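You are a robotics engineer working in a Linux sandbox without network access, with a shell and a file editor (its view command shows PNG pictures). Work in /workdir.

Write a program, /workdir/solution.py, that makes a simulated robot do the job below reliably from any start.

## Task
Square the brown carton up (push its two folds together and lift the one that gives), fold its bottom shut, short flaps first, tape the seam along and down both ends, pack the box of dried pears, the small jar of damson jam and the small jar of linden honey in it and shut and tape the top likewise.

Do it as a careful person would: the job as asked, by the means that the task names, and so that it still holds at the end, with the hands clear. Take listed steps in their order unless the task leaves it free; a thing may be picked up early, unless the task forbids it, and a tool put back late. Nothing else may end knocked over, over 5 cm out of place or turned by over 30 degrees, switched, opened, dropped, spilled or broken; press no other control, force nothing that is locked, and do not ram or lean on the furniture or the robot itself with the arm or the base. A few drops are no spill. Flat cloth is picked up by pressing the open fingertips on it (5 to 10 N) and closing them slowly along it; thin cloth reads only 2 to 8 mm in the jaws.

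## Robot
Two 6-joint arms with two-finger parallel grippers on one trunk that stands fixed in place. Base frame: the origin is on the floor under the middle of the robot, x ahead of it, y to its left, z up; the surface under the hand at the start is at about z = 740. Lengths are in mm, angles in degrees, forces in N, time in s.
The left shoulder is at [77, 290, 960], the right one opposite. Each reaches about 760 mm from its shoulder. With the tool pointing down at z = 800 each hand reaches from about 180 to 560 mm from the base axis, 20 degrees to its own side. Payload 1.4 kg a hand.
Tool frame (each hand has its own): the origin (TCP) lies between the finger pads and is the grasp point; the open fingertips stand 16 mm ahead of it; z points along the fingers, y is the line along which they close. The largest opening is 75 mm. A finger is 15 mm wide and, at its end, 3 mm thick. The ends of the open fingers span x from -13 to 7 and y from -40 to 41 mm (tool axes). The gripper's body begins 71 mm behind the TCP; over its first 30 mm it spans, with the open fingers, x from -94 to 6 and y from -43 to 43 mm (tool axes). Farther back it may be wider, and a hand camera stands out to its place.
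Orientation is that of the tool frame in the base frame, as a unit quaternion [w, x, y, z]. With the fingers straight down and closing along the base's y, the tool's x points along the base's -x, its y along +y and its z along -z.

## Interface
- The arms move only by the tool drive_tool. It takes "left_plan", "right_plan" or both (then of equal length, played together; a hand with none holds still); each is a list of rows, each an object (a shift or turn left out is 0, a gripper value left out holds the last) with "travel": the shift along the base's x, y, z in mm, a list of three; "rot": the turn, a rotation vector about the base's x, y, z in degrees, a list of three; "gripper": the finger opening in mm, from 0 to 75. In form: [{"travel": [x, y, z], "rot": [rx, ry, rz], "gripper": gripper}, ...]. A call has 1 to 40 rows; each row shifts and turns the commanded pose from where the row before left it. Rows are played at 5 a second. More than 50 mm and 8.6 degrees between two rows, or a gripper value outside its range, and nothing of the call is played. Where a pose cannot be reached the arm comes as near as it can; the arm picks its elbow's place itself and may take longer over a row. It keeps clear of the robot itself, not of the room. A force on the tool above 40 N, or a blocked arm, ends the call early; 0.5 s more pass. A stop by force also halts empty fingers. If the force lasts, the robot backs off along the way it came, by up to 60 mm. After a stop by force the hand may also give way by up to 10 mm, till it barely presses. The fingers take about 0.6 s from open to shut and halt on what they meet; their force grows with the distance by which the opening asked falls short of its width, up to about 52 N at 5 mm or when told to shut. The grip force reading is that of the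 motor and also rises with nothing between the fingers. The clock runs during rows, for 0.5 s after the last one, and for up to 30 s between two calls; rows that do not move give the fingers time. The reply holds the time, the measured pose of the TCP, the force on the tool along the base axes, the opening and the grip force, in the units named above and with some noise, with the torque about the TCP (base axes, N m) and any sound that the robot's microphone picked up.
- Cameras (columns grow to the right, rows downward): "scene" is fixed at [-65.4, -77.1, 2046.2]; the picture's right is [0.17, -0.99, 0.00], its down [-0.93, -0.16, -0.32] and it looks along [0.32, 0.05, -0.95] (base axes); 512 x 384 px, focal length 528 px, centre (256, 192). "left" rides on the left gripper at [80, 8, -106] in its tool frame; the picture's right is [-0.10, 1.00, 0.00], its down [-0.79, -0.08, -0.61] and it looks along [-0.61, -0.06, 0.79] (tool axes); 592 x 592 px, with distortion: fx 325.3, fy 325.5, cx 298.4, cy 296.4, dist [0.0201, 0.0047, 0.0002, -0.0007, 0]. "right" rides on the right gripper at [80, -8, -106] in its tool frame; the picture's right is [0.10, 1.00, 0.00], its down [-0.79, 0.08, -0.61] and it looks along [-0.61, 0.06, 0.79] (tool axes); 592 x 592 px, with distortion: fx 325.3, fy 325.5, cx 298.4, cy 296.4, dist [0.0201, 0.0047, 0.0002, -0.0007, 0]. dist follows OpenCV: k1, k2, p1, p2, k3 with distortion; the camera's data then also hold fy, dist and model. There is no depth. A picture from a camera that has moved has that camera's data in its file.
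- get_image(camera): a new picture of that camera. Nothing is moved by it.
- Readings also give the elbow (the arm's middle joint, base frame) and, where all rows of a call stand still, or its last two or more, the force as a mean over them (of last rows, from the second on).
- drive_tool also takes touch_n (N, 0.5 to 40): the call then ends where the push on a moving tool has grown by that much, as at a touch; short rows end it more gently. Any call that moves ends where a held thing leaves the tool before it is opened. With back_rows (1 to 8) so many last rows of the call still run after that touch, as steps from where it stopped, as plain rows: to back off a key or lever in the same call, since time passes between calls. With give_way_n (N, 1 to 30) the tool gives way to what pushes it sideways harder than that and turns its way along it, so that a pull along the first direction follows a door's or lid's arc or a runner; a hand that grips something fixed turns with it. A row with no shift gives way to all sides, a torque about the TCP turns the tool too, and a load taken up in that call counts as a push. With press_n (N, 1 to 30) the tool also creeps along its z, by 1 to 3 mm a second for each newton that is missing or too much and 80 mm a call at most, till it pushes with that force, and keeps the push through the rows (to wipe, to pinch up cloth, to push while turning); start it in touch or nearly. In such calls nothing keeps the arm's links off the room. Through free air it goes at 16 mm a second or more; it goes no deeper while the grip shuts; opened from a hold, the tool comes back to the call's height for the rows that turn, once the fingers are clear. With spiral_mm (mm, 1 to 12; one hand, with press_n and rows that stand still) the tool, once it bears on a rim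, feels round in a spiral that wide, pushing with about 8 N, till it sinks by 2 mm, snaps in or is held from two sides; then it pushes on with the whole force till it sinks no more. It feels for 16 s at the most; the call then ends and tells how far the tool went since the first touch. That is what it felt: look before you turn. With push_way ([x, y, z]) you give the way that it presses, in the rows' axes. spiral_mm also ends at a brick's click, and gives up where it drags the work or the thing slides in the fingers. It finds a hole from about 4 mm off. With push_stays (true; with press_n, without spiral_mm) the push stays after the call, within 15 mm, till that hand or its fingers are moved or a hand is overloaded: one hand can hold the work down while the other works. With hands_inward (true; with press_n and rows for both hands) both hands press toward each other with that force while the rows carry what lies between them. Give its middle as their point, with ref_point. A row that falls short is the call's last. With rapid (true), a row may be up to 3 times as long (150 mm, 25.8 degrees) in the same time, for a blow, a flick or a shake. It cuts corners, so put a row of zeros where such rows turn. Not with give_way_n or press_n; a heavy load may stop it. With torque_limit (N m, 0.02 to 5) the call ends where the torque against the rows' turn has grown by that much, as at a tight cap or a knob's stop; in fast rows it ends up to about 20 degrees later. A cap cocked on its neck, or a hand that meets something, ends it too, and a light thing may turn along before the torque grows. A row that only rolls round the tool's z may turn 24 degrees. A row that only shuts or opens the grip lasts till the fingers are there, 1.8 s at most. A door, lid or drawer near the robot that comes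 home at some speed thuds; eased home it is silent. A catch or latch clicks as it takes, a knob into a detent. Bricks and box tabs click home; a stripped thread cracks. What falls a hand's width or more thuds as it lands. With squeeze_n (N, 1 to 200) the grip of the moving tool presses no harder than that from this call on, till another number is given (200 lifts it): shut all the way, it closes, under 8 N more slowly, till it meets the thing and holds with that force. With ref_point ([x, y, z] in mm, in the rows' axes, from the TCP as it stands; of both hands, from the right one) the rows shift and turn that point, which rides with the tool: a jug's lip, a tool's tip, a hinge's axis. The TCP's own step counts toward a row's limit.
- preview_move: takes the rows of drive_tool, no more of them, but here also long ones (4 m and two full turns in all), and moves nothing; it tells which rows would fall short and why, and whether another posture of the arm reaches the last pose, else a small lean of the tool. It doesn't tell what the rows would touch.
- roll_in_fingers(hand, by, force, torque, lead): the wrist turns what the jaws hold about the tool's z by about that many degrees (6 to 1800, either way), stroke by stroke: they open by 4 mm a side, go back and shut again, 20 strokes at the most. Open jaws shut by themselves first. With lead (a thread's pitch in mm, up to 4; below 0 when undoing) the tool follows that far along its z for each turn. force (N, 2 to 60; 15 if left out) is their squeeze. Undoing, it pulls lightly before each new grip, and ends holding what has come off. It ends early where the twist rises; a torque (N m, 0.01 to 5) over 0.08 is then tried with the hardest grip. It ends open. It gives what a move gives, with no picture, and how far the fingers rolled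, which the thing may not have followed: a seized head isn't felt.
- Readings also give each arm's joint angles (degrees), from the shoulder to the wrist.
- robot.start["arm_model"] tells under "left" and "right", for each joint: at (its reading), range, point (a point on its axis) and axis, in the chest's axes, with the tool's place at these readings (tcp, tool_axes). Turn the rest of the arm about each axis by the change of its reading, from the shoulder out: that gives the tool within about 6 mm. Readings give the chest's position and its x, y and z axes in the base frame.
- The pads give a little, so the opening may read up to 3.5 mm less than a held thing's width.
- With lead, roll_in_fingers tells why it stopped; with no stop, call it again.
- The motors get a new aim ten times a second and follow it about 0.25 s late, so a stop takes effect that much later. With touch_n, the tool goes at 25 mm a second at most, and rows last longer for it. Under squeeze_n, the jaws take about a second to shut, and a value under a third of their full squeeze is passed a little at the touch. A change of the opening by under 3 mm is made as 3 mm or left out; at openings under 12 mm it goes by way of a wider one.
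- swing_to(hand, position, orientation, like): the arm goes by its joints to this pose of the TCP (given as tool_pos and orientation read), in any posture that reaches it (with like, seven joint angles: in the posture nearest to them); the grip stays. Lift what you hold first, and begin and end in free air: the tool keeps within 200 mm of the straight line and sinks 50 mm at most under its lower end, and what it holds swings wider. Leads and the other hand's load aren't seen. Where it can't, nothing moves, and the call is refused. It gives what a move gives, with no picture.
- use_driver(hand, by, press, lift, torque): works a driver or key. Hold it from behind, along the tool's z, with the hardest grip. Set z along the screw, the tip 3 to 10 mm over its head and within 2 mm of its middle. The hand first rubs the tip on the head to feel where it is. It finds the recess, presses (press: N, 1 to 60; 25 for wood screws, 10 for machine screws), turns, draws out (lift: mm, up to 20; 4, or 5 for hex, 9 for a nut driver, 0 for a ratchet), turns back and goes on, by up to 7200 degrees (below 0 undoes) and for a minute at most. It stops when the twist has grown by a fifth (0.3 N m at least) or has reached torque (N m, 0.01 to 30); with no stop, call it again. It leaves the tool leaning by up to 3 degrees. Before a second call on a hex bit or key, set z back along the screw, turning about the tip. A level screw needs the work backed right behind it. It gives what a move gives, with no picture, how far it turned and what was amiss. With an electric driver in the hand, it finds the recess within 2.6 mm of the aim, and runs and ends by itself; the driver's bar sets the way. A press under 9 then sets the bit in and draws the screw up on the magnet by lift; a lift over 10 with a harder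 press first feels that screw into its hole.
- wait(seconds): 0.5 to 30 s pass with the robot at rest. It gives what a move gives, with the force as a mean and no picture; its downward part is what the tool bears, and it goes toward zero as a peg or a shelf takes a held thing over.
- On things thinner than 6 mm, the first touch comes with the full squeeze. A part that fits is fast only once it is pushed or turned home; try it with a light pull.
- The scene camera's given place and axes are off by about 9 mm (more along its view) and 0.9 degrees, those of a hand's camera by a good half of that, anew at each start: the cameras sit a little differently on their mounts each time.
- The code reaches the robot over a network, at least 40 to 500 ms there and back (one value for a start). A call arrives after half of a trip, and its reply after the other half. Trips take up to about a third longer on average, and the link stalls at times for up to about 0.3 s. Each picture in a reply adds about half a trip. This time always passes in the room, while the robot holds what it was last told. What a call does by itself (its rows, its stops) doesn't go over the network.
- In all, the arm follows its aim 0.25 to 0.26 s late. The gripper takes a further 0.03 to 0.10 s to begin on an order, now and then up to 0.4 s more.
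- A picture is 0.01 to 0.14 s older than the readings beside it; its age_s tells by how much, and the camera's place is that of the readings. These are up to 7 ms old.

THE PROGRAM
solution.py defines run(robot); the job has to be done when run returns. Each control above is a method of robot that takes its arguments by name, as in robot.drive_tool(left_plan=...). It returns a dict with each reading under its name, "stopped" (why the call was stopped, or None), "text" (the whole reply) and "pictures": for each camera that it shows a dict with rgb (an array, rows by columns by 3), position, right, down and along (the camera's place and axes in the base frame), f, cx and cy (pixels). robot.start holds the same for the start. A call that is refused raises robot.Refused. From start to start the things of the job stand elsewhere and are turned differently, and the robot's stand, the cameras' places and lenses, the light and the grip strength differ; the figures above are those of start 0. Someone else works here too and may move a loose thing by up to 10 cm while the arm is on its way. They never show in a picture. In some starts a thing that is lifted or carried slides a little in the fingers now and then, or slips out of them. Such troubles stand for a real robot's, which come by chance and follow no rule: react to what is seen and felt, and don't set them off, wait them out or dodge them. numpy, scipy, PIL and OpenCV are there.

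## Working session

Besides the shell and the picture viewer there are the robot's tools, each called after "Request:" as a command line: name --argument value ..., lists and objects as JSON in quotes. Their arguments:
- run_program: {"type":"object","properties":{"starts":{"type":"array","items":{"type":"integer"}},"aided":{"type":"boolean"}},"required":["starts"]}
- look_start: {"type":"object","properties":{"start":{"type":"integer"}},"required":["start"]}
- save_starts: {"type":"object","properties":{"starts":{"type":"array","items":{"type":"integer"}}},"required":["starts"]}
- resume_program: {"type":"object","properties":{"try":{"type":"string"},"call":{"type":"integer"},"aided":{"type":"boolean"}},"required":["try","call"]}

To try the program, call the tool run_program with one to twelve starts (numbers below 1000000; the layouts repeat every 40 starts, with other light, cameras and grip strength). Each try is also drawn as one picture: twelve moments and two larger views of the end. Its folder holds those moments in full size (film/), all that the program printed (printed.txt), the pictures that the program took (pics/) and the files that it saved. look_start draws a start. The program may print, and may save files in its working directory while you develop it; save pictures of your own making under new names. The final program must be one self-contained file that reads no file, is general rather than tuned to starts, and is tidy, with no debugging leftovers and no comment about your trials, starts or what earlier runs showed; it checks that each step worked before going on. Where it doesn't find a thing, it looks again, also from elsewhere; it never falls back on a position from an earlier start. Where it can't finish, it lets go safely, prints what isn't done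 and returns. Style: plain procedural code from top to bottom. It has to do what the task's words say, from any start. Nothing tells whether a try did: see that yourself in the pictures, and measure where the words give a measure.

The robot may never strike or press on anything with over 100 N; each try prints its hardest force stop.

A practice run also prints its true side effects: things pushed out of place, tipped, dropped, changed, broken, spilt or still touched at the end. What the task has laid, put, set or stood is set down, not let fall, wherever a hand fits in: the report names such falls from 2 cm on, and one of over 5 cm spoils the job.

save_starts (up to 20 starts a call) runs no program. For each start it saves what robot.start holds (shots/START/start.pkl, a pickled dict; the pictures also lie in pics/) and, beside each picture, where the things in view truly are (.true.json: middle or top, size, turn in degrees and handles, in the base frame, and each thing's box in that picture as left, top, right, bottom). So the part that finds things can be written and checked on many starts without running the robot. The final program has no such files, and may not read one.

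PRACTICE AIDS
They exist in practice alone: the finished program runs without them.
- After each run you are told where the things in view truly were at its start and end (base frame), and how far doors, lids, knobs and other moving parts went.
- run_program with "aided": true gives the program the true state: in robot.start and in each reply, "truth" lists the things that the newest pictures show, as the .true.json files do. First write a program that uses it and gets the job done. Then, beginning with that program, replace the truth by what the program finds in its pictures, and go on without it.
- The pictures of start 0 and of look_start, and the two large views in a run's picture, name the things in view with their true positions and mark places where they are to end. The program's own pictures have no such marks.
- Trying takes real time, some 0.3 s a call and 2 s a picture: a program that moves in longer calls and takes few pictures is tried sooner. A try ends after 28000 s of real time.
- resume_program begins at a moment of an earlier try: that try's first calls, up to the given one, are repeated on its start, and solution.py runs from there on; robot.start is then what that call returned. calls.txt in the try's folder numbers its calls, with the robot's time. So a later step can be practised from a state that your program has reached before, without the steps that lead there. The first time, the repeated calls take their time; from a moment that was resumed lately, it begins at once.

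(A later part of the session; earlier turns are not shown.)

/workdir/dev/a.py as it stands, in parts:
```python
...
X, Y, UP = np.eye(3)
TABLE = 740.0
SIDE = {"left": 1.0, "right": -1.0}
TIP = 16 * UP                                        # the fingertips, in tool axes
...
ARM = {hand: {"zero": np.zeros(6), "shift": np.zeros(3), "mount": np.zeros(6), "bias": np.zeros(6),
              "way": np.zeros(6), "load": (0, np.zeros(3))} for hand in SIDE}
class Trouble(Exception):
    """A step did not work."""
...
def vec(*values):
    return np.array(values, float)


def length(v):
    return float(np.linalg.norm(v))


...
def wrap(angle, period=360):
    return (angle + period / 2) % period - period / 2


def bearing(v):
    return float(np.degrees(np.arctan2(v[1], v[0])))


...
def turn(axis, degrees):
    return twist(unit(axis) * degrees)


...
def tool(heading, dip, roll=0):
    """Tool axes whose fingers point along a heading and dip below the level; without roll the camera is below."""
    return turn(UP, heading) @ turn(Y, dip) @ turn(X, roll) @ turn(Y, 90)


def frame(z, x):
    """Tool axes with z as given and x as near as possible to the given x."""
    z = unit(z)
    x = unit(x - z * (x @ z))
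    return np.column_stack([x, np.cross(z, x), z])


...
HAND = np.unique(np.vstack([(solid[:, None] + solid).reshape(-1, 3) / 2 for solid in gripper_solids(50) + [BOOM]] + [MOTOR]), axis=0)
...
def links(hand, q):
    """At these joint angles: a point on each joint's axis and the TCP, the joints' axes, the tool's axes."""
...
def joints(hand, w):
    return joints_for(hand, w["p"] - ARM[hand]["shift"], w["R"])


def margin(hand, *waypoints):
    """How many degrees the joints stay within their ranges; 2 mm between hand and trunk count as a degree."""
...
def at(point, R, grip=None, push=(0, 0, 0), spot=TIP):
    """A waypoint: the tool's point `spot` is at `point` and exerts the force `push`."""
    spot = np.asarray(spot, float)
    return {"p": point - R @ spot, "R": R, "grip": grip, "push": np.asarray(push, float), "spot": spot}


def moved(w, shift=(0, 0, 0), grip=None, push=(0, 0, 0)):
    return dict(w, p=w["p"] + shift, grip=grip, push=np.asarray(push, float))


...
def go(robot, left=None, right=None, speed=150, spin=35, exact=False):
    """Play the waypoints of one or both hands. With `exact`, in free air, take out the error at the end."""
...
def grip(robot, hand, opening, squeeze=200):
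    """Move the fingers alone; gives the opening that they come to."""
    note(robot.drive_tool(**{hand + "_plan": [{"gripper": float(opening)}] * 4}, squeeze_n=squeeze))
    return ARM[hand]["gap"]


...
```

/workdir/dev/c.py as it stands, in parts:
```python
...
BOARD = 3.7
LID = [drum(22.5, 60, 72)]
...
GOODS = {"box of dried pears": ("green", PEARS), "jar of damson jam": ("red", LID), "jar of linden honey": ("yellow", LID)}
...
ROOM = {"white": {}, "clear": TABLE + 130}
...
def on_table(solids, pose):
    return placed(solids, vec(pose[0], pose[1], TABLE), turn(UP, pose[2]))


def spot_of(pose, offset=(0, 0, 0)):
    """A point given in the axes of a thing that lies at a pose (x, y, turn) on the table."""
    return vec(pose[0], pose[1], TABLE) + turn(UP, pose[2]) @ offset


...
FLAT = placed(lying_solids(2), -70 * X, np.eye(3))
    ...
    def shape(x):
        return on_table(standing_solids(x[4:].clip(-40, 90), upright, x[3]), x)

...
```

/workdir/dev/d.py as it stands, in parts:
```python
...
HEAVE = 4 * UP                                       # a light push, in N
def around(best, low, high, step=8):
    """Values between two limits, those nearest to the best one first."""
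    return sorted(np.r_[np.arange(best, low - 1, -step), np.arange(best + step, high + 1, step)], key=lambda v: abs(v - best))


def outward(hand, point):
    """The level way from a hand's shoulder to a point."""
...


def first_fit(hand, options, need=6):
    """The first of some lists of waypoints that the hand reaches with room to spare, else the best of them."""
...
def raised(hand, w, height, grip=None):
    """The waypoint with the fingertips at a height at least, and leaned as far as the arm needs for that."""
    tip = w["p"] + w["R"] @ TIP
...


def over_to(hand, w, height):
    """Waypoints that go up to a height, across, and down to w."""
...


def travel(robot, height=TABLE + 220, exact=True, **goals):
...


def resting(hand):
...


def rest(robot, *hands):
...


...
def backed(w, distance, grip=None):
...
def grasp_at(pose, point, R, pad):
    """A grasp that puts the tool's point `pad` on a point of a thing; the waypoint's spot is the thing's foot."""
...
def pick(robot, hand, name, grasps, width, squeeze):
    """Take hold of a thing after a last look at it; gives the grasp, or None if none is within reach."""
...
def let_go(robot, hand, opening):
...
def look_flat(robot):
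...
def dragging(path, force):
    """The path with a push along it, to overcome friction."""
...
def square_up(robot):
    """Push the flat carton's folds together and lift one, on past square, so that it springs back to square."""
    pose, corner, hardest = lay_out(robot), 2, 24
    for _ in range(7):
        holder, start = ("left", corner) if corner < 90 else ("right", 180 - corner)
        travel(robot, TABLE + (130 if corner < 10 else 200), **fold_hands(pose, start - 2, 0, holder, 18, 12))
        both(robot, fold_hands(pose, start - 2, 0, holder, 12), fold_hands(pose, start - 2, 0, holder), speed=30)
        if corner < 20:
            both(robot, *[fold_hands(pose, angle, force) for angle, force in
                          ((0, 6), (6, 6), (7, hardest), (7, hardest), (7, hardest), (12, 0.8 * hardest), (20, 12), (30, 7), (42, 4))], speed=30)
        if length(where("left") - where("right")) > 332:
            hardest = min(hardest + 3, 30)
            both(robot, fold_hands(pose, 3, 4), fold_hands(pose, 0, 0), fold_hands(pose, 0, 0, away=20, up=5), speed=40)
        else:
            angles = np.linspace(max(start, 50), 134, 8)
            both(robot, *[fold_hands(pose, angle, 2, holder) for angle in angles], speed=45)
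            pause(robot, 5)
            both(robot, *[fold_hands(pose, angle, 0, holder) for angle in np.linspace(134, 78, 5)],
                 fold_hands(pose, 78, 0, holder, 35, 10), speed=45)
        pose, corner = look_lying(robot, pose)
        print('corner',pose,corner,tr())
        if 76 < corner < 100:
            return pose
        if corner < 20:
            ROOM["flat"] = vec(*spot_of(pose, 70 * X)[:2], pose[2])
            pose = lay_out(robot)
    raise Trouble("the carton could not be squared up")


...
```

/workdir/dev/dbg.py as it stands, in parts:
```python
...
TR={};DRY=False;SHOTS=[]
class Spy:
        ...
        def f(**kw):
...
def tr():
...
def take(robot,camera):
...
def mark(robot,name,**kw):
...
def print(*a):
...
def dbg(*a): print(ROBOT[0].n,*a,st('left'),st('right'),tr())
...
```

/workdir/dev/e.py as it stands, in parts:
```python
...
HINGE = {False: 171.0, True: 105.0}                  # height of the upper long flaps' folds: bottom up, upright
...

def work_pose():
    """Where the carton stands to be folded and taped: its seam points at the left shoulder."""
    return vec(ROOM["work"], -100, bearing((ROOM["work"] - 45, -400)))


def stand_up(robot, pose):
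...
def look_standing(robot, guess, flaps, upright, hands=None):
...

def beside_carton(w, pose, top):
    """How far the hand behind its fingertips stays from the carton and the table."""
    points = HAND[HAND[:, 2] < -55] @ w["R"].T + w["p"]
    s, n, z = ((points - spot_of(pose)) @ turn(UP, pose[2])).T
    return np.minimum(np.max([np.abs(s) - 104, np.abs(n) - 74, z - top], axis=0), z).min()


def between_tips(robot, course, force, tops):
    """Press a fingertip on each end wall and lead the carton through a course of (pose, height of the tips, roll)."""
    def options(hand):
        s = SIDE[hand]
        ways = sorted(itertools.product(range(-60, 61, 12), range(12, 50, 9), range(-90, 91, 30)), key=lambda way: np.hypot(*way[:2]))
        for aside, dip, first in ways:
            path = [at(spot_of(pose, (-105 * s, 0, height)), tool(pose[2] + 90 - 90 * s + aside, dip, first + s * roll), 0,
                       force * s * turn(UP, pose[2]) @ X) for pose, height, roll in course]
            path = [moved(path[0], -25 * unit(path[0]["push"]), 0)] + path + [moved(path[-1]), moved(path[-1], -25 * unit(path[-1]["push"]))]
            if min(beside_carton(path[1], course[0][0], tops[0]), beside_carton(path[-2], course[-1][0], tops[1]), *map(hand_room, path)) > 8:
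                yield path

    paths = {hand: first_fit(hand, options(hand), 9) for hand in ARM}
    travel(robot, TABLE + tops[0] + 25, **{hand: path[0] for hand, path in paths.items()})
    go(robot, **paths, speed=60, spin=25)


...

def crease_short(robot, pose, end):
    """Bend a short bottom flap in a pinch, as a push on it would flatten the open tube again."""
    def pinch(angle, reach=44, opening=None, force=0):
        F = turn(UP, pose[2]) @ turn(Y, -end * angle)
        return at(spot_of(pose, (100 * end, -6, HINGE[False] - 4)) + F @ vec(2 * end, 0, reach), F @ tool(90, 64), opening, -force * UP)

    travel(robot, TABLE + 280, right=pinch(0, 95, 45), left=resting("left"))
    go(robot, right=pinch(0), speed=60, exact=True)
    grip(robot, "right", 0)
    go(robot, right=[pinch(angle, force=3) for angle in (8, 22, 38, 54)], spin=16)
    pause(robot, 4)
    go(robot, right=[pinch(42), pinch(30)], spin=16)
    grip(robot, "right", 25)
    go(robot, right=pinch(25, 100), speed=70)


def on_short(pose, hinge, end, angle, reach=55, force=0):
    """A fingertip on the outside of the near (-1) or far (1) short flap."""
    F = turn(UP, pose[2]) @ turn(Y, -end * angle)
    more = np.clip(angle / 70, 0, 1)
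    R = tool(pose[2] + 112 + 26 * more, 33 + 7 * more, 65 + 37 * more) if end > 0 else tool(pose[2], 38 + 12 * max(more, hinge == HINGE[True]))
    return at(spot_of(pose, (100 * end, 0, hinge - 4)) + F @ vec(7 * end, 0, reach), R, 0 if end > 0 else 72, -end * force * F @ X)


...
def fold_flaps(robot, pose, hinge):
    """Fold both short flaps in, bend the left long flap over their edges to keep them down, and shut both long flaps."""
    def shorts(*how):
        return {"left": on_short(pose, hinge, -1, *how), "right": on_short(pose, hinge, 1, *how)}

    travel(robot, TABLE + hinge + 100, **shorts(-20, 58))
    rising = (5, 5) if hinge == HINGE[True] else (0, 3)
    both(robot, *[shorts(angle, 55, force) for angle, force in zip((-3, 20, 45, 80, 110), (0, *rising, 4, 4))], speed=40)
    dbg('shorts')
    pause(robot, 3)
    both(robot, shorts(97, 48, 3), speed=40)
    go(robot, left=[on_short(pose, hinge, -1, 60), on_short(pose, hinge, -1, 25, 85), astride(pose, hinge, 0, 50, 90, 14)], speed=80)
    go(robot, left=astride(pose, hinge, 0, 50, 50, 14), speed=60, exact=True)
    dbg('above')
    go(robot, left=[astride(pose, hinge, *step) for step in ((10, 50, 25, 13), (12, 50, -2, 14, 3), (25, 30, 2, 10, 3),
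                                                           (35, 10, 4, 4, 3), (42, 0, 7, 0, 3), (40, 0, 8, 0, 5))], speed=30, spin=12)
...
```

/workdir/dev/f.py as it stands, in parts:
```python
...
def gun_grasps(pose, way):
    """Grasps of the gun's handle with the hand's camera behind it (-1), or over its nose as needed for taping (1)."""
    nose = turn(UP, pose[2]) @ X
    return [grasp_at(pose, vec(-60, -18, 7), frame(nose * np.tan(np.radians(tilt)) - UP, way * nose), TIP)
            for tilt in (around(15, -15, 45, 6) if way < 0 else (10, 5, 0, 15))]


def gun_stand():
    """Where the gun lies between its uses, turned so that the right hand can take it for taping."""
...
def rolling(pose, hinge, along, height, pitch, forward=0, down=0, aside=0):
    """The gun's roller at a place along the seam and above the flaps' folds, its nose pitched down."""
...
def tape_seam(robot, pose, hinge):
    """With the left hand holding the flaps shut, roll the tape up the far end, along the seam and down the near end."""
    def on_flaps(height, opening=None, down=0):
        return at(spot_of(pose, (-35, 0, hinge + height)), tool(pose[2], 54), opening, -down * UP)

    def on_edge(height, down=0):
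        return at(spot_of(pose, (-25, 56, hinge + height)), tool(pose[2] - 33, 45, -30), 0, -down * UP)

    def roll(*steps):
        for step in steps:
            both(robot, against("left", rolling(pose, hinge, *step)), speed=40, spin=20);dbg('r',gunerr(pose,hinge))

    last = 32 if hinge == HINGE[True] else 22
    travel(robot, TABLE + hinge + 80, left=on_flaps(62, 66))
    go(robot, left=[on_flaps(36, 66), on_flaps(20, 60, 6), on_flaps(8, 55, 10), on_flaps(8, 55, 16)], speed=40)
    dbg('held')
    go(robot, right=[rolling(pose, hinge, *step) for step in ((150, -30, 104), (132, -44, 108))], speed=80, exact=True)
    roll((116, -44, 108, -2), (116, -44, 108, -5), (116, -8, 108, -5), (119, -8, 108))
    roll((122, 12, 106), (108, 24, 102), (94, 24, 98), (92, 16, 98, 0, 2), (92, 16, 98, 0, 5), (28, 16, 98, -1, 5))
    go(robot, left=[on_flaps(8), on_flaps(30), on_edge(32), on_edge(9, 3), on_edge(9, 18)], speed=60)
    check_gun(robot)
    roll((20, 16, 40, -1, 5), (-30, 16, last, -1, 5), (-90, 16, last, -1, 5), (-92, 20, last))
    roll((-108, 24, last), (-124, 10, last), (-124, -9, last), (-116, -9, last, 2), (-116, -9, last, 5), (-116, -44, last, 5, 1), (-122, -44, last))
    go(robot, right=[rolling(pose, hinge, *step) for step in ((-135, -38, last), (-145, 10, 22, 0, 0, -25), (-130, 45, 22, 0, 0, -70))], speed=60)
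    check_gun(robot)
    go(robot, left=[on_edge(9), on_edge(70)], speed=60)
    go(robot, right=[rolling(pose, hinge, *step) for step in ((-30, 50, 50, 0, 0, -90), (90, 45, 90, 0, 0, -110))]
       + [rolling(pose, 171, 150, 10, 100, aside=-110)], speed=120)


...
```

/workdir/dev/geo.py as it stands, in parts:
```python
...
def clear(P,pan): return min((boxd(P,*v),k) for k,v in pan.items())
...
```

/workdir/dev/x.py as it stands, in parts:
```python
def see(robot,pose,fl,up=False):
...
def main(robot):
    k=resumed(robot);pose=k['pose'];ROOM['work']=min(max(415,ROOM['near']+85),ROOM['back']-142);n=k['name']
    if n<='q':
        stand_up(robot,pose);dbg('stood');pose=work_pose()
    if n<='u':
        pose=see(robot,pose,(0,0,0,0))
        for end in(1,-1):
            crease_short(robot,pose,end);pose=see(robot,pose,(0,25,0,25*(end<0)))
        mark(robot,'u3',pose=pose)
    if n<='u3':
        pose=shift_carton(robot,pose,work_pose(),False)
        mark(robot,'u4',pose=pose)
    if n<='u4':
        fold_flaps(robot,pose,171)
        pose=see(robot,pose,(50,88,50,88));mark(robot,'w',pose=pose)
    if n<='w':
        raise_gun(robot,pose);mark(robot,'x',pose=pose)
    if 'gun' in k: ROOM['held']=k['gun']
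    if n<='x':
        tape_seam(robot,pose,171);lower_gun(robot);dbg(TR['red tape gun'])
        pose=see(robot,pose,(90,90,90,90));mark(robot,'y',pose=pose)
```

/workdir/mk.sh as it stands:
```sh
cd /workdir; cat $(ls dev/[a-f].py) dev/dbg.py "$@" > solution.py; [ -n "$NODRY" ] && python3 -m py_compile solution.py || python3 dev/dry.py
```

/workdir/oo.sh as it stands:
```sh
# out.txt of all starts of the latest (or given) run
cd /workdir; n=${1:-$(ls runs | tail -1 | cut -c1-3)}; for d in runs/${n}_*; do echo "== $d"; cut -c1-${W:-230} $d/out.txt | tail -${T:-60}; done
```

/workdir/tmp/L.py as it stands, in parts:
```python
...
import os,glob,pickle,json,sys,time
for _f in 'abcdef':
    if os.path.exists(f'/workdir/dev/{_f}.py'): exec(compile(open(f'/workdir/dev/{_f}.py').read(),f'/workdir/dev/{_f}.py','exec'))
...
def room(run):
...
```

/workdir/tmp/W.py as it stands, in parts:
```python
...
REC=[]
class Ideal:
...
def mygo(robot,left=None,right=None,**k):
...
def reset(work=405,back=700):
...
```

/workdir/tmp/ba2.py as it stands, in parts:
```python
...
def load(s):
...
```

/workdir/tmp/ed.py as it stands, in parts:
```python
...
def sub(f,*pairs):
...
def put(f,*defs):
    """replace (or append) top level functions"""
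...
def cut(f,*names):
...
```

View /workdir/tmp/m.png

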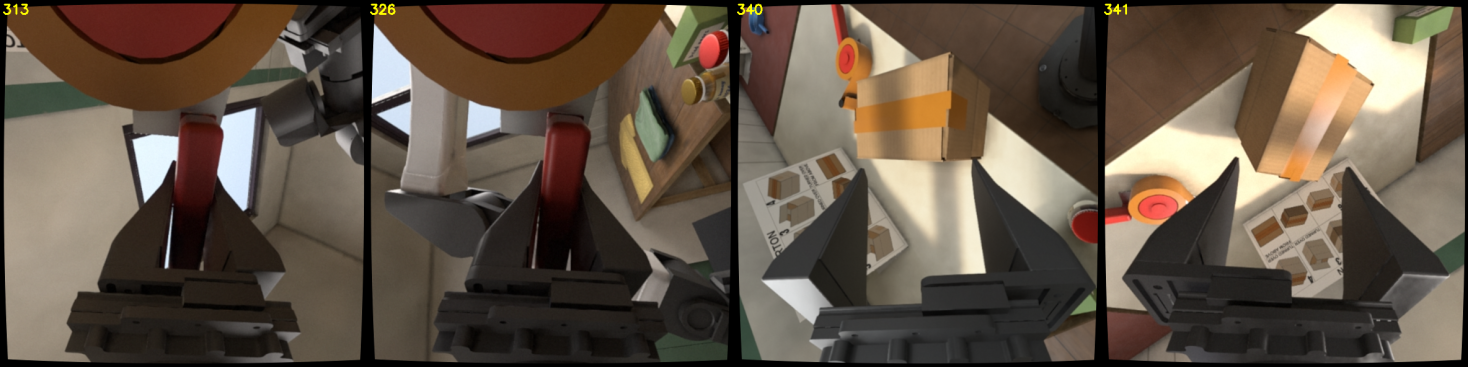

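```bash
cd /workdir/tmp; python3 - <<'E'
from L import *
for n,name,rep,A in pickle.load(open('../runs/069_start4/log.pkl','rb')):
    if n in(315,316,318,323,325,327) and 'time_s' in rep:
        for h in ARM:
            q=np.delete(rep[h+'_joint angles'],2)
            if h=='right' or n>324: print(n,h,q,links(h,q)[0][2:].round().astype(int).tolist())
print(json.load(open('../shots/4/pics/000_scene.json')))
im=cv2.imread('../runs/069_start4/film.png');print(im.shape);cv2.imwrite('m.png',im[im.shape[0]*11//20:])
E
```

```text
315 right [ 74.3   9.7 132.3 -45.4 127.9 -66.2] [[77, -238, 1220], [131, -47, 1064], [151, 24, 1056], [199, 59, 1050], [308, 87, 1026]]
316 right [ 82.1  16.1 123.  -42.1 135.5 -65. ] [[73, -208, 1214], [101, -4, 1068], [111, 69, 1059], [159, 104, 1054], [268, 133, 1030]]
318 right [ 83.9  17.5 119.4 -39.8 138.  -63.8] [[71, -201, 1212], [93, 9, 1074], [101, 82, 1065], [149, 117, 1060], [258, 144, 1035]]
323 right [ 84.1  29.  122.5 -53.6 138.7 -63.6] [[75, -153, 1191], [93, 16, 1004], [100, 89, 994], [149, 123, 989], [258, 150, 964]]
325 left [ 27.2  31.7  82.7  34.6  53.5 -16.4] [[201, 227, 1185], [422, 114, 1138], [456, 97, 1075], [461, 54, 1033], [447, 1, 932]]
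325 right [ 93.    9.8 124.3 -34.7 148.5 -61.5] [[57, -235, 1220], [45, -18, 1093], [41, 55, 1081], [91, 89, 1076], [201, 113, 1051]]
327 left [ 27.1  30.6  69.6  45.3  52.6 -16.3] [[197, 230, 1187], [422, 115, 1203], [459, 96, 1142], [466, 51, 1103], [457, -5, 1003]]
327 right [ 93.1   9.7 124.3 -34.3 148.6 -61.4] [[57, -236, 1220], [45, -18, 1093], [41, 55, 1081], [90, 88, 1075], [200, 113, 1051]]
{'position': [250.1, 235.3, 1784.8], 'right': [-0.8196, -0.5729, 0.0], 'down': [-0.5198, 0.7436, -0.4205], 'along': [0.2409, -0.3447, -0.9073], 'f': 527.5, 'cx': 256.0, 'cy': 192.0, 'age_s': 0.071}
(1000, 1280, 3)
```

View /workdir/tmp/m.png

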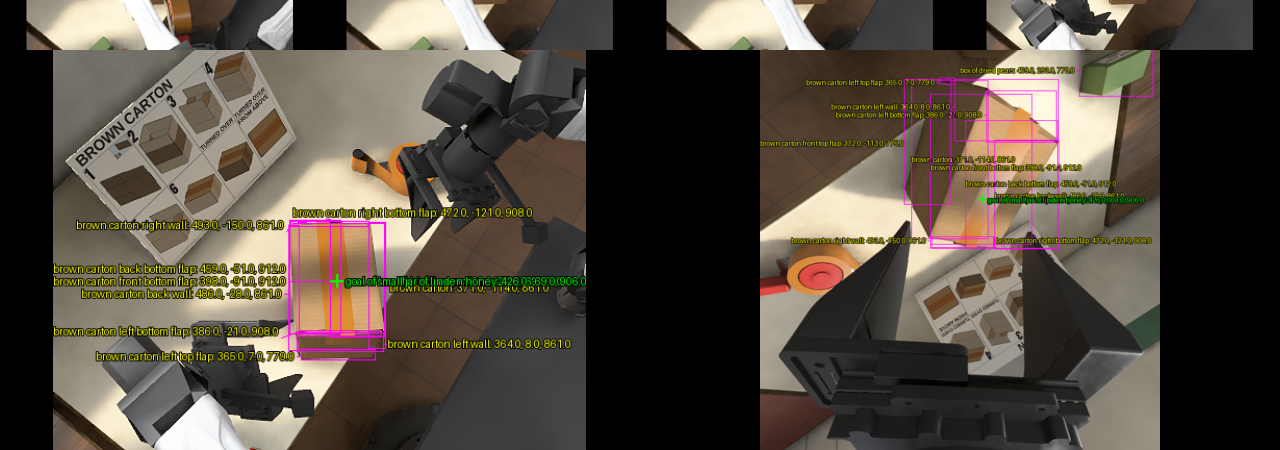

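```bash
cd /workdir/tmp; python3 - <<'E'
from ed import *
sub('f','roll((20, 16, 40, -1, 5), (-30, 16, last, -1, 5), (-90, 16, last, -1, 5), (-92, 20, last))','roll((22, 16, 30, -1, 5), (0, 16, 14, -1, 5), (-90, 16, 14, -1, 5), (-92, 20, 14))',
'roll((-108, 24, last), (-124, 10, last), (-124, -9, last), (-116, -9, last, 2), (-116, -9, last, 5), (-116, -44, last, 5, 1), (-122, -44, last))',
'roll((-108, 25, 14), (-125, 10, 14), (-125, -9, last - 8), (-116, -9, last - 8, 2), (-116, -9, last - 8, 5), (-116, -43, last, 5, 1), (-122, -43, last))',
'((-135, -38, last), (-145, 10, 22, 0, 0, -25), (-130, 45, 22, 0, 0, -70))','((-132, -35, last), (-132, 35, 10), (-40, 55, 10, 0, 0, -30))',
'((-30, 50, 50, 0, 0, -90), (90, 45, 90, 0, 0, -110))','((30, 50, 35, 0, 0, -70), (100, 45, 85, 0, 0, -110))',
'last = 32 if hinge == HINGE[True] else 22','last = 31 if hinge == HINGE[True] else 20')
E
cat > t28.py <<'E'
from W import *
import L
L.gunerr=L.check_gun=lambda *a:0
WX=[]
def ex(w):
    P=links('right',joints('right',w['right']))[0];WX.append((P[3:5,0].min(),P[3:6,2].min()-895));return np.zeros((0,3))
L.EXTRA=ex
def fold(p,h,t):
    r=Ideal()
    for e in(1,-1): crease_short(r,p,e)
    fold_flaps(r,p,h)
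def tape(p,h,t):
    r=Ideal();ROOM['gun']=gun_stand();g=gun_grasps(ROOM['gun'],1)[t];ROOM['held']=(g['spot'],g['R'].T@turn(UP,ROOM['gun'][2]))
    mygo(r,right=rolling(p,171,150,10,100,aside=-110));REC.clear()
    tape_seam(r,p,h)
for x in(380,435):
  for y in(-100,-150):
    for psi in(-66,-58,-50):
        o=[]
        for f,t in((fold,0),(tape,0),(tape,2)):
            M=[];WX.clear()
            for h in(171,105):
                reset(x,x+142);REC.clear()
                try: f(vec(x,y,psi),h,t)
                except Trouble: REC.append(('',np.full(5,-99)))
                M+=[m for k,m in REC]
            o.append(np.r_[np.min(M,0)[[0,1,3]],np.min(WX,0)[:2*(f is tape)]].round().astype(int))
        print(x,y,psi,*o)
E
python3 t28.py
```

```text
380 -100 -66 [18 10 44] [16 -6 15 78 56] [16 -2 29 80 51]
380 -100 -58 [18 10 44] [24 -7 48 42 56] [24 -7 56 49 51]
380 -100 -50 [10 10 44] [24 -7 57  9 56] [24 -7 56 21 51]
380 -150 -66 [18 10 44] [-6 -6  7 78 56] [-6 -2 16 80 51]
380 -150 -58 [18  9 44] [20 -7 44 42 56] [20 -7 56 49 51]
380 -150 -50 [10  9 44] [24 -7 57  9 56] [24 -9 56 21 51]
435 -100 -66 [15 10 44] [-40   5 -36 125  56] [-40   2 -29 127  51]
435 -100 -58 [18 10 44] [ 0  4 12 91 56] [ 0  1 20 96 51]
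435 -100 -50 [18 10 44] [23 -7 47 63 56] [23 -6 56 73 51]
435 -150 -66 [ 3 10 44] [-59   6 -43 124  56] [-59   2 -34 125  51]
435 -150 -58 [18 10 44] [-31   4   0  90  56] [-31   0  13  95  51]
435 -150 -50 [18  9 44] [ 7 -7 50 63 56] [ 7 -6 56 72 51]
```

```bash
cd /workdir/tmp; python3 - <<'E'
from W import *
for x,psi in((380,-64),(430,-55)):
  for tilt,u in((10,-60),(0,-60),(-8,-60),(0,-75),(-8,-80)):
    reset(x,x+142);p=vec(x,-90,psi);gp=ROOM['gun']=gun_stand();nose=turn(UP,gp[2])@X
    g=grasp_at(gp,vec(u,-18,7),frame(nose*np.tan(np.radians(tilt))-UP,nose),TIP);ROOM['held']=(g['spot'],g['R'].T@turn(UP,gp[2]));o=[]
    for st in((-122,-43,31),(-125,-9,23),(-125,10,14),(-132,35,10)):
        w=rolling(p,105,*st);P=HAND@w['R'].T+w['p'];d=np.hypot((P[:,0]-155).clip(0),(abs(P[:,2]-867)-28).clip(0));o+=[round(d.min()),HAND[d.argmin()].astype(int)]
    print(x,tilt,u,*o,'pick',round(margin('right',g,backed(g,60))),joints('right',g).round())
E
```

```text
380 10 -60 0 [  70   22 -127] 1 [ 100   22 -127] 1 [ 100   22 -127] 12 [  6  43 -85] pick 38 [-45.  41. 105.  36.  80.  80.]
380 0 -60 7 [  35   16 -128] 10 [  70   22 -127] 7 [  70   22 -127] 12 [-44  55 -60] pick 33 [-41.  38. 106.  36.  90.  85.]
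380 -8 -60 12 [ -24   27 -200] 16 [  35   16 -128] 6 [-44  43 -85] 11 [-44  55 -60] pick 28 [-37.  37. 107.  36.  98.  89.]
380 0 -75 7 [  50   16 -128] 9 [  70   22 -127] 6 [  70   22 -127] 9 [-44  55 -60] pick 35 [-43.  38. 106.  36.  90.  83.]
380 -8 -80 11 [  35   16 -128] 18 [  50   16 -128] 6 [-44  55 -60] 7 [-44  55 -60] pick 31 [-40.  37. 106.  36.  98.  86.]
430 10 -60 21 [  50   16 -128] 20 [  70   22 -127] 13 [-95  55 -60] 16 [-44  55 -60] pick 33 [-41.  47.  93.  41.  80.  85.]
430 0 -60 27 [ -24   27 -200] 28 [-44  43 -85] 9 [-44  43 -85] 14 [-95  55 -60] pick 28 [-36.  45.  94.  41.  90.  90.]
430 -8 -60 12 [ -24   27 -200] 21 [ -33   32 -200] 7 [-95  55 -60] 12 [-95  55 -60] pick 24 [-33.  45.  93.  43.  98.  93.]
430 0 -75 25 [  35   16 -128] 28 [-44  55 -60] 11 [-44  55 -60] 10 [-44  55 -60] pick 30 [-38.  45.  93.  42.  90.  88.]
430 -8 -80 22 [ -24   27 -200] 25 [-44  55 -60] 10 [-44  55 -60] 8 [-44  55 -60] pick 26 [-35.  44.  93.  42.  98.  91.]
```

```bash
cd /workdir/tmp
python3 - <<'E'
from ed import *
put('e','''
def work_pose():
    """Where the carton stands to be folded and taped: its near end leaves room between the trunk and the left arm."""
    return vec(ROOM["work"], -90, np.interp(ROOM["work"], (380, 435), (-64, -54)))
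''')
sub('f','(10, 5, 0, 15))','(1, 6, -4, 11))','last = 31 if hinge == HINGE[True] else 20','low, last = (29, 33) if hinge == HINGE[True] else (14, 20)',
'roll((22, 16, 30, -1, 5), (0, 16, 14, -1, 5), (-90, 16, 14, -1, 5), (-92, 20, 14))','roll((22, 16, 35, -1, 5), (0, 16, low, -1, 5), (-90, 16, low, -1, 5), (-92, 20, low))',
'roll((-108, 25, 14), (-125, 10, 14), (-125, -9, last - 8), (-116, -9, last - 8, 2), (-116, -9, last - 8, 5), (-116, -43, last, 5, 1), (-122, -43, last))',
'roll((-108, 25, low), (-125, 10, low), (-125, -9, low), (-116, -9, low, 2), (-116, -9, low, 5), (-116, -42, last, 5, 1), (-122, -42, last))',
'((-132, -35, last), (-132, 35, 10), (-40, 55, 10, 0, 0, -30))','((-132, -35, last), (-132, 35, low), (-40, 55, low, 0, 0, -30))')
put('d','''
def steer(robot, course, left_tip):
    """Lead the carton through a course of poses with two fingertips on its top, the right one across from the left."""
    middle = (course[0][2] + course[-1][2]) / 2
    paths = {hand: first_fit(hand, ([at(spot_of(p, vec(s, s, 1) * left_tip), tool(p[2] - middle - s * inward, dip), 0, -HEAVE)
                                     for p in course] for dip in around(74, 26, 98) for inward in (35, 55, 15)))
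             for hand, s in SIDE.items()}
    travel(robot, TABLE + max(130, left_tip[2] + 50), **{hand: moved(path[0], 20 * UP, 0) for hand, path in paths.items()})
    go(robot, **{hand: dragging(path, 2.5) + [moved(path[-1]), moved(path[-1], 30 * UP)] for hand, path in paths.items()}, speed=55, spin=15)


def lay_out(robot):
    """Slide the flat carton until it lies between the arms; gives its lowest wall's pose."""
    goal = vec(min(max(400, ROOM["near"] + 65), ROOM["back"] - 140), -105, -90)
    for attempt in range(7):
        pose = look_flat(robot)
        error = vec(*(goal - pose)[:2], wrap(goal[2] - pose[2]))
        if length(error[:2]) < 15 + 3 * attempt and abs(error[2]) < 4 + attempt:
            return vec(*spot_of(pose, -70 * X)[:2], pose[2])
        step = np.clip(error[2], -50, 50)
        course = np.linspace(pose, (*goal[:2], pose[2] + step), 7)
        for p in course[1:]:
            p[0] -= max(0, np.vstack(on_table(FLAT, p))[:, 0].max() - ROOM["back"] + 15)
        steer(robot, course, (115 * turn(UP, -pose[2] - step / 2) @ Y).clip((-115, -95, 9), (115, 95, 9)))
    raise Trouble("the flat carton could not be slid into place")
'''.replace('def steer','def lay_out@steer',1))
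sub('d','def lay_out@steer','def steer',"        print('corner',pose,corner,tr())\n","")
cut('e','beside_carton','between_tips')
put('e','''
def shift_carton(robot, pose, goal, upright):
    """Slide the open carton by its right long flap until it stands at a goal; gives its pose."""
    top = HINGE[upright] + 70
    for attempt in range(5):
        error = vec(*(goal - pose)[:2], wrap(goal[2] - pose[2], 180))
        if length(error[:2]) < 13 + 3 * attempt and abs(error[2]) < 4 + attempt:
            return goal - error
        path = first_fit("right", ([at(spot_of(p, (20, -72, top - 24)), tool(p[2] + 180, dip)) for p in np.linspace(goal - error, goal, 6)]
                                   for dip in around(90, 50, 114)), 12)
        travel(robot, TABLE + top + 30, right=moved(path[0], 40 * UP, 50), left=resting("left"))
        go(robot, right=path[0], speed=60, exact=True)
        grip(robot, "right", 0)
        go(robot, right=dragging(path, upright) + path[-1:], speed=60, spin=20)
        grip(robot, "right", 40)
        go(robot, right=moved(path[-1], 40 * UP), speed=80)
        pose = look_standing(robot, goal, (0, 0, 0, 0), upright)[0]
    raise Trouble("the carton could not be slid into place")
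''')
sub('e','def crease_short(robot, pose, end):\n    """Bend a short bottom flap in a pinch, as a push on it would flatten the open tube again."""',
'def crease_short(robot, pose, hinge, end):\n    """Bend a short flap in a pinch, as a push on a new fold would shove or flatten the carton."""','HINGE[False] - 4','hinge - 4','TABLE + 280','TABLE + hinge + 105',
'    rising = (5, 5) if hinge == HINGE[True] else (0, 3)\n','','zip((-3, 20, 45, 80, 110), (0, *rising, 4, 4))','((-3, 0), (20, 0), (45, 3), (80, 4), (110, 4))')
open('../dev/g.py','w').write('''

# ---------------------------------------------------------------- turning the carton over and packing it

def turn_over(robot, pose):
    """Take the bottom-up carton between two fingertips on its end walls, roll it over in the air and set it down."""
    goal = vec(ROOM["work"], -80, -90)
    for attempt in range(4):
        if length((goal - pose)[:2]) > 25 or abs(goal[2] - pose[2]) > 6 + attempt:
            steer(robot, np.linspace(pose, goal, 6), vec(-82, 0, HINGE[False] + BOARD))
            pose = look_standing(robot, goal, (90, 90, 90, 90), False)[0]
            dbg('steered',pose)

    def options(hand):
        s = SIDE[hand]
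        inward = s * turn(UP, pose[2]) @ X
        for aside, dip, first in sorted(itertools.product(range(0, 31, 6), range(4, 21, 4), range(60, 121, 10)), key=lambda way: np.hypot(*way[:2])):
            path = [at(spot_of(pose, height * UP) - (104 + away) * inward, tool(bearing(inward) + s * aside, dip, s * (first - roll)), 0, force * inward)
                    for away, height, roll, force in ((28, 92, 0, 0), (6, 92, 0, 0), (0, 92, 0, 2), (0, 92, 0, 7), (0, 135, 5, 7), (0, 145, 60, 7),
                                                      (0, 145, 120, 7), (0, 130, 177, 7), (0, 97, 184, 7), (0, 80, 184, 7), (0, 80, 184, 0), (28, 84, 184, 0))]
            if min(map(hand_room, path)) > 8:
                yield path

    paths = {hand: first_fit(hand, options(hand), 9) for hand in ARM}
    travel(robot, TABLE + HINGE[False] + 40, **{hand: path[0] for hand, path in paths.items()})
    for i in range(1,12):
        go(robot, **{hand: path[i] for hand, path in paths.items()}, speed=45, spin=25);dbg('flip',i)
    return pose


def packing_grasps(name, pose):
    """Grasps from straight above that leave the hand's body room between the open flaps."""
    if GOODS[name][1] is LID:
        return [grasp_at(pose, 66 * UP, tool(bearing(outward("left", pose)) + aside, 90), vec(-1, 0, 7)) for aside in around(0, -90, 90, 15)]
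    return [grasp_at(pose, vec(-30 * end, 0, 44), tool(pose[2] + 90 - 90 * end, 90), TIP) for end in (1, -1)]


def pack(robot, pose, name, end):
    """Stand one of the goods on the carton's floor: a jar at either end (-1, 1), or the box across the middle (0)."""
    grasp = pick(robot, "left", name, lambda place: packing_grasps(name, place), 44, 25 if end else 12)
    if grasp is None:
        raise Trouble("the %s is out of reach" % name)
    dbg('took',ROOM[name],[t['centre'] for n,t in TR.items() if name in n])
    ARM["left"]["load"] = (1.3, grasp["spot"])
    inside = at(spot_of(pose, (62 * end, 0 if end else -8, 2 * BOARD)), tool(pose[2] + 90 + 90 * end, 90), spot=grasp["spot"])
    high = TABLE + HINGE[True] + 160
    go(robot, left=[moved(grasp, 80 * UP)], speed=100)
    go(robot, left=over_to("left", raised("left", inside, high - 10), high), speed=120, exact=True)
    dbg('over')
    for h in (120,70,15):
        go(robot, left=moved(inside, h * UP), speed=70, exact=True);dbg('in',h)
    go(robot, left=moved(inside, -3 * UP), speed=25)
    dbg('down',[t['centre'] for n,t in TR.items() if name in n])
    let_go(robot, "left", 56)
    go(robot, left=moved(inside, 135 * UP), speed=80)
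    ROOM[name] = None
    take(robot,'left')
    dbg('packed',[t['centre'] for n,t in TR.items() if name in n])
''')
sub('x','crease_short(robot,pose,end)','crease_short(robot,pose,171,end)')
open('../dev/x.py','a').write('''    if n<='y':
        pose=turn_over(robot,pose);pose=see(robot,pose,(0,0,0,0),True);mark(robot,'y2',pose=pose)
    if n<='y2':
        pose=shift_carton(robot,pose,vec(ROOM['work'],20,-126),True);mark(robot,'y3',pose=pose)
    if n<='y3':
        ROOM['clear']=TABLE+205
        for name,end in zip(GOODS,(0,-1,1)):
            pack(robot,pose,name,end);pose=see(robot,pose,(0,0,0,0),True);rest(robot,'right')
        mark(robot,'y4',pose=pose)
''')
E
cd ..; sed -i 's/\[a-f\]/[a-h]/' mk.sh; sed -i "s/'abcdef'/'abcdefgh'/" tmp/L.py; cd tmp; sed -i 's/crease_short(r,p,e)/crease_short(r,p,h,e)/' t26.py;  python3 t26.py | grep '('; cd ..; M=y ./mk.sh dev/x.py
```

```text
roll:72 [ 10  -7  59  -5 102] R(385, -12, -15, 5, 105) arm(428, 15, -15, -5, 105)
tape_seam:81 [  1  23  62  82 125] L(428, 15, -15, -5, 171)
tape_seam:85 [ 10  -7 106 -11 125] R(385, -12, -15, 5, 105) arm(428, 15, -15, -5, 105)
tape_seam:87 [-28  24  95   9 125] L(428, 15, -15, -5, 171) arm(428, 15, 15, -5, 171)
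tape_seam:88 [-28  15  96  27 165] L(428, 15, -15, -5, 171)
lower_gun:93 [-28  19 236 282 165] L(428, 15, -15, -5, 171)
lay_gun:21 [-28  28 329 350 165] L(428, 15, -15, -5, 171)
lay_gun:22 [-28  29 348 350 156] L(428, 15, -15, -5, 171)
let_go:235 [-28  29 349 350 156] L(428, 15, -15, -5, 171)
let_go:237 [-28  29 341 350 165] L(428, 15, -15, -5, 171)
run line 1473 main line 1535 turn_over line 1374 first_fit line 726 Trouble('the right hand finds no way to its work')
dry left [  7.  18.  47.  52.  42. -17.] [46. 39. 78. 78. 98. 46.] t=15
dry right [ 11.  -5.  47.  54.  69. -38.] [19. 42. 93. 81. 87. 47.] t=15
```

```bash
cd /workdir/tmp; python3 - <<'E'
from W import *
room('069*')
for y in(-80,-40):
 for psi in(-96,-84):
  pose=vec(428,y,psi)
  for hand,s in SIDE.items():
    inward=s*turn(UP,pose[2])@X;res=[]
    for aside,dip,first,d in itertools.product(range(0,31,6),range(4,25,4),range(40,141,10),(1,-1)):
        path=[at(spot_of(pose,h*UP)-(104+a)*inward,tool(bearing(inward)+s*aside,dip,s*d*(first-r)),0) for a,h,r in((28,92,0),(0,92,0),(0,145,90),(0,80,184),(28,84,184))]
        m=margin(hand,*path)
        if m>6: res.append((round(np.hypot(aside,dip)),aside,dip,first,d,round(m),round(min(map(hand_room,path)))))
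    print(y,psi,hand,sorted(res,key=lambda r:(r[0],-r[5]))[:2],[r for r in sorted(res) if r[-1]>8][:1])
print(ROOM['gun'])
E
```

```text
-80 -96 left [(7, 6, 4, 60, 1, 6, 40), (10, 6, 8, 50, 1, 8, 33)] [(7, 6, 4, 60, 1, 6, 40)]
-80 -96 right [(22, 18, 12, 40, 1, 6, -21), (22, 18, 12, 50, 1, 6, -27)] [(31, 24, 20, 50, 1, 16, 11)]
-80 -84 left [(8, 0, 8, 60, 1, 6, 23), (12, 0, 12, 60, 1, 16, 20)] [(8, 0, 8, 60, 1, 6, 23)]
-80 -84 right [(32, 30, 12, 40, 1, 7, -29), (32, 30, 12, 50, 1, 7, -28)] []
-40 -96 left [(13, 6, 12, 40, 1, 9, -12), (13, 6, 12, 140, -1, 9, -9)] [(27, 18, 20, 70, 1, 7, 13)]
-40 -96 right [(17, 12, 12, 40, 1, 7, 13), (17, 12, 12, 50, 1, 7, 13)] [(17, 12, 12, 40, 1, 7, 13)]
-40 -84 left [(8, 0, 8, 50, 1, 9, -19), (8, 0, 8, 60, 1, 9, -14)] [(30, 18, 24, 70, 1, 19, 14)]
-40 -84 right [(27, 24, 12, 40, 1, 7, 16), (27, 24, 12, 50, 1, 7, 12)] [(27, 24, 12, 40, 1, 7, 16)]
[ 435. -450.   54.]
```

```bash
cd /workdir/tmp; python3 - <<'E'
from ed import *
sub('g','vec(ROOM["work"], -80, -90)','vec(ROOM["work"], -55, -95)','range(4, 21, 4), range(60, 121, 10)','range(8, 25, 4), range(30, 91, 10)','((28, 92, 0, 0)','((22, 92, 0, 0)','(28, 84, 184, 0)','(22, 84, 184, 0)','[:2]) > 25 or abs(goal[2] - pose[2]) > 6 + attempt','[:2]) > 15 + 3 * attempt or abs(goal[2] - pose[2]) > 5 + attempt')
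sub('e','vec(ROOM["work"], -90, np','vec(ROOM["work"], -80, np')
sub('f','low, last = (29, 33) if hinge == HINGE[True] else (14, 20)','''low, last = (next((pitch for pitch in range(14, 36, 2) if margin("right", rolling(pose, hinge, -130, depth, pitch)) > 1), 36)
                 for depth in (-9, -42))''','(-25, 56, hinge + height)','(-40, 56, hinge + height)','go(robot, left=[on_edge(9), on_edge(70)], speed=60)','go(robot, left=[on_edge(9), raised("left", on_edge(70), 0)], speed=60)')
E
python3 t26.py | grep '('; cd ..; M=y ./mk.sh dev/x.py
```

```text
roll:72 [ 21  -7  56   9 102] R(385, -12, -15, 5, 105) arm(428, 15, -15, -5, 171)
tape_seam:86 [ 21  -7  96  -1 132] R(385, -12, -15, 5, 105) arm(428, 15, 15, -5, 171)
tape_seam:88 [  7  23  88   9 132] arm(428, 15, 15, -5, 171)
dry left [ -12.  -20.   51.  -44.   11. -100.] [ 46.  56. 135.  83.  98.  95.] t=164
dry right [ -14.  -15.   47.  -14.   13. -108.] [ 48.  47. 141.  82.  89.  74.] t=164
```

Request:
resume_program --try "069_start4" --call 342 --aided true

```text
start 4: the program ran to its end; ended at 747 s after 20 calls; force stops 0; side effects: parcel right is still touched; parcel left is still touched; picture: runs/070_start4/film.png
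truly, at the start (base frame, mm): brown carton middle [523.0, -143.0, 742.0], turned -105.0 degrees; box of dried pears middle [673.0, 13.0, 770.0], turned -91.0 degrees; brown carton inside top [480.0, -131.0, 813.0], turned -105.0 degrees; small jar of damson jam middle [579.0, 44.0, 776.0], turned 55.0 degrees; small jar of linden honey middle [430.0, 24.0, 776.0], turned -134.0 degrees; brown carton back bottom flap middle [404.0, -256.0, 751.0], turned to 0.0 degrees (shut 90.0, open 0.0); brown carton front bottom flap middle [440.0, -121.0, 742.0], turned to 0.0 degrees (shut 90.0, open 0.0); brown carton left bottom flap middle [451.0, -93.0, 748.0], turned to 0.0 degrees (shut 90.0, open 0.0); brown carton right bottom flap middle [400.0, -286.0, 744.0], turned to -0.0 degrees (shut 90.0, open 0.0); brown carton back wall middle [487.0, -278.0, 751.0], turned to 178.0 degrees (shut 90.0, open 0.0); brown carton left wall middle [531.0, -114.0, 748.0], turned to 2.0 degrees (shut 90.0, open 0.0); folded green t-shirt middle [527.0, 640.0, 771.0], turned -89.0 degrees; brown carton back top flap middle [571.0, -300.0, 751.0], turned to 0.0 degrees (shut 90.0, open 0.0); brown carton left top flap middle [611.0, -135.0, 748.0], turned to 0.0 degrees (shut 90.0, open 0.0); brown carton front top flap middle [607.0, -165.0, 742.0], turned to 0.0 degrees (shut 90.0, open 0.0); folded blue t-shirt middle [530.0, 645.0, 750.0], turned -91.0 degrees
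truly, at the end (base frame, mm): brown carton middle [416.0, -47.0, 751.0], turned -95.0 degrees; box of dried pears middle [470.0, 293.0, 770.0], turned -101.0 degrees; brown carton inside top [371.0, -50.0, 823.0], turned -95.0 degrees; small jar of damson jam middle [377.0, 249.0, 776.0], turned 72.0 degrees; small jar of linden honey middle [377.0, 328.0, 776.0], turned -93.0 degrees; brown carton left wall middle [423.0, 44.0, 832.0], turned to 87.2 degrees (shut 90.0, open 0.0); brown carton right wall middle [407.0, -158.0, 813.0], turned to 87.2 degrees (shut 90.0, open 0.0); brown carton left top flap middle [505.0, 37.0, 832.0], turned to 1.2 degrees (shut 90.0, open 0.0); brown carton right top flap middle [489.0, -164.0, 812.0], turned to -0.0 degrees (shut 90.0, open 0.0); brown carton right bottom flap middle [363.0, -119.0, 818.0], turned to 89.9 degrees (shut 90.0, open 0.0); brown carton left bottom flap middle [374.0, 13.0, 827.0], turned to 89.9 degrees (shut 90.0, open 0.0); brown carton back wall middle [414.0, -67.0, 894.0], turned to 92.8 degrees (shut 90.0, open 0.0); brown carton back bottom flap middle [364.0, -59.0, 858.0], turned to 89.7 degrees (shut 90.0, open 0.0); brown carton front bottom flap middle [365.0, -46.0, 787.0], turned to 90.2 degrees (shut 90.0, open 0.0); brown carton back top flap middle [500.0, -74.0, 893.0], turned to 0.7 degrees (shut 90.0, open 0.0); brown carton front top flap middle [502.0, -53.0, 751.0], turned to 0.1 degrees (shut 90.0, open 0.0)
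truly, parts that move: brown carton back bottom flap turns from 90 (shut) to 0 (open) degrees: 0 at the start, 0 to 89.8 on the way, 89.7 at the end; brown carton front bottom flap turns from 90 (shut) to 0 (open) degrees: 0 at the start, 0 to 90.3 on the way, 90.2 at the end; brown carton left bottom flap turns from 90 (shut) to 0 (open) degrees: 0 at the start, 0 to 90 on the way, 89.9 at the end; brown carton right bottom flap turns from 90 (shut) to 0 (open) degrees: -0 at the start, -0 to 90 on the way, 89.9 at the end; brown carton back wall turns from 90 (shut) to 0 (open) degrees: 178 at the start, 92.8 to 178 on the way, 92.8 at the end; brown carton left wall turns from 90 (shut) to 0 (open) degrees: 2 at the start, 2 to 87.3 on the way, 87.2 at the end; brown carton back top flap turns from 90 (shut) to 0 (open) degrees: 0 at the start, -0.2 to 0.7 on the way, 0.7 at the end; brown carton left top flap turns from 90 (shut) to 0 (open) degrees: 0 at the start, 0 to 1.2 on the way, 1.2 at the end
```

```bash
cd /workdir; W=150 ./oo.sh
```

```text
== runs/070_start4
resumed 069_start4/mark_y.pkl
350 steered [427.7 -58.4 -92.3] L e-3,1,-3 F4,0,1 g74 R e-1,0,2 F2,0,2 g75 C[354, -52, 861] y-92 t90 Kb89 fb90 lb89 rb89 lw87
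354 flip 1 L e1,-1,1 F-1,1,2 g0 R e-1,0,2 F2,-3,-1 g0 C[354, -52, 861] y-92 t90 Kb89 fb90 lb89 rb89 lw87
355 flip 2 L e0,-2,4 F-1,3,2 g0 R e-4,2,2 F2,-3,-1 g0 C[355, -54, 861] y-92 t90 Kb89 fb90 lb89 rb89 lw87
356 flip 3 L e1,-2,3 F-1,9,3 g0 R e-3,2,3 F1,-9,0 g0 C[356, -54, 861] y-92 t90 Kb89 fb90 lb89 rb89 lw87
357 flip 4 L e-2,-2,-2 F1,6,-3 g0 R e-4,2,0 F-1,-6,-2 g0 C[358, -57, 899] y-90 t95 Kb89 fb90 lb89 rb89 lw87
358 flip 5 L e2,-2,2 F-2,5,2 g0 R e-4,6,1 F-4,-3,0 g0 C[489, -62, 897] y-96 t119 Kb89 fb90 lb89 rb89 lw87
359 flip 6 L e2,-2,1 F-2,6,1 g0 R e-5,7,2 F-3,-3,0 g0 C[474, -58, 835] y-98 t61 Kb89 fb90 lb89 rb89 lw87
360 flip 7 L e1,-2,2 F1,5,2 g0 R e-4,5,0 F0,-6,2 g0 C[417, -52, 799] y-94 t6 Kb89 fb90 lb89 rb89 lw87
361 flip 8 L e1,-2,2 F-2,5,2 g0 R e-7,6,1 F0,-5,1 g0 C[407, -50, 767] y-94 t4 Kb89 fb90 lb89 rb89 lw87
   ! 362 the left wrist leant on something, up to 20 N | stops so far: 1 | stopped in row 2 (left hand): the arm was blocked (hand on something outsid
run line 1474 main line 1536 turn_over line 1378 go line 286 play line 246 Trouble('a move was stopped (stopped in row 2 (left hand): the arm was bloc
END call 362 t=747 cpu=1
```

```bash
cd /workdir/tmp; python3 - <<'E'
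from ed import *
put('g','''
def turn_over(robot, pose):
    """Lift the bottom-up carton by a fingertip low on each end, so that it swings upright, and set it down."""
    goal = vec(ROOM["work"], -55, -95)
    for attempt in range(4):
        if length((goal - pose)[:2]) > 15 + 3 * attempt or abs(goal[2] - pose[2]) > 5 + attempt:
            steer(robot, np.linspace(pose, goal, 6), vec(-82, 0, HINGE[False] + BOARD))
            pose = look_standing(robot, goal, (90, 90, 90, 90), False)[0]

    def options(hand):
        s = SIDE[hand]
        inward = s * turn(UP, pose[2]) @ X
        for aside, dip in sorted(itertools.product(range(0, 31, 6), range(8, 29, 4)), key=length):
            path = [at(spot_of(pose, height * UP) - (104 + away) * inward, tool(bearing(inward) + s * aside, dip, s * (roll - 85) + rub), 0, force * inward)
                    for away, height, roll, rub, force in SOMERSAULT]
            if min(map(hand_room, path)) > 8:
                yield path

    paths = {hand: first_fit(hand, options(hand), 9) for hand in ARM}
    travel(robot, TABLE + HINGE[False] + 40, **{hand: path[0] for hand, path in paths.items()})
    for i in range(1,len(SOMERSAULT)):
        go(robot, **{hand: path[i] for hand, path in paths.items()}, speed=45, spin=25);dbg('flip',i)
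    return pose
''')
sub('g','packing it\n\n','''packing it

# The fingertips' gap to the carton, their height, their roll together and against each other, and their push.
SOMERSAULT = ((22, 64, 0, 0, 0), (6, 64, 0, 0, 0), (0, 64, 0, 0, 2), (0, 64, 0, 0, 6), (0, 160, 0, 0, 6), (0, 160, 70, 0, 6),
              (0, 160, 70, 30, 6), (0, 150, 65, -20, 6), (0, 120, 65, 0, 6), (0, 108, 65, 0, 6), (0, 108, 65, 0, 0), (22, 112, 65, 0, 0))


''')
E
cd ..; M=y ./mk.sh dev/x.py
```

```text
dry left [-12. -20.  51.  16.  23. -92.] [ 46.  51. 118.  83.  98.  95.] t=161
dry right [-14. -15.  47.  40.   7. -96.] [ 48.  58. 115.  82.  89.  48.] t=161
```

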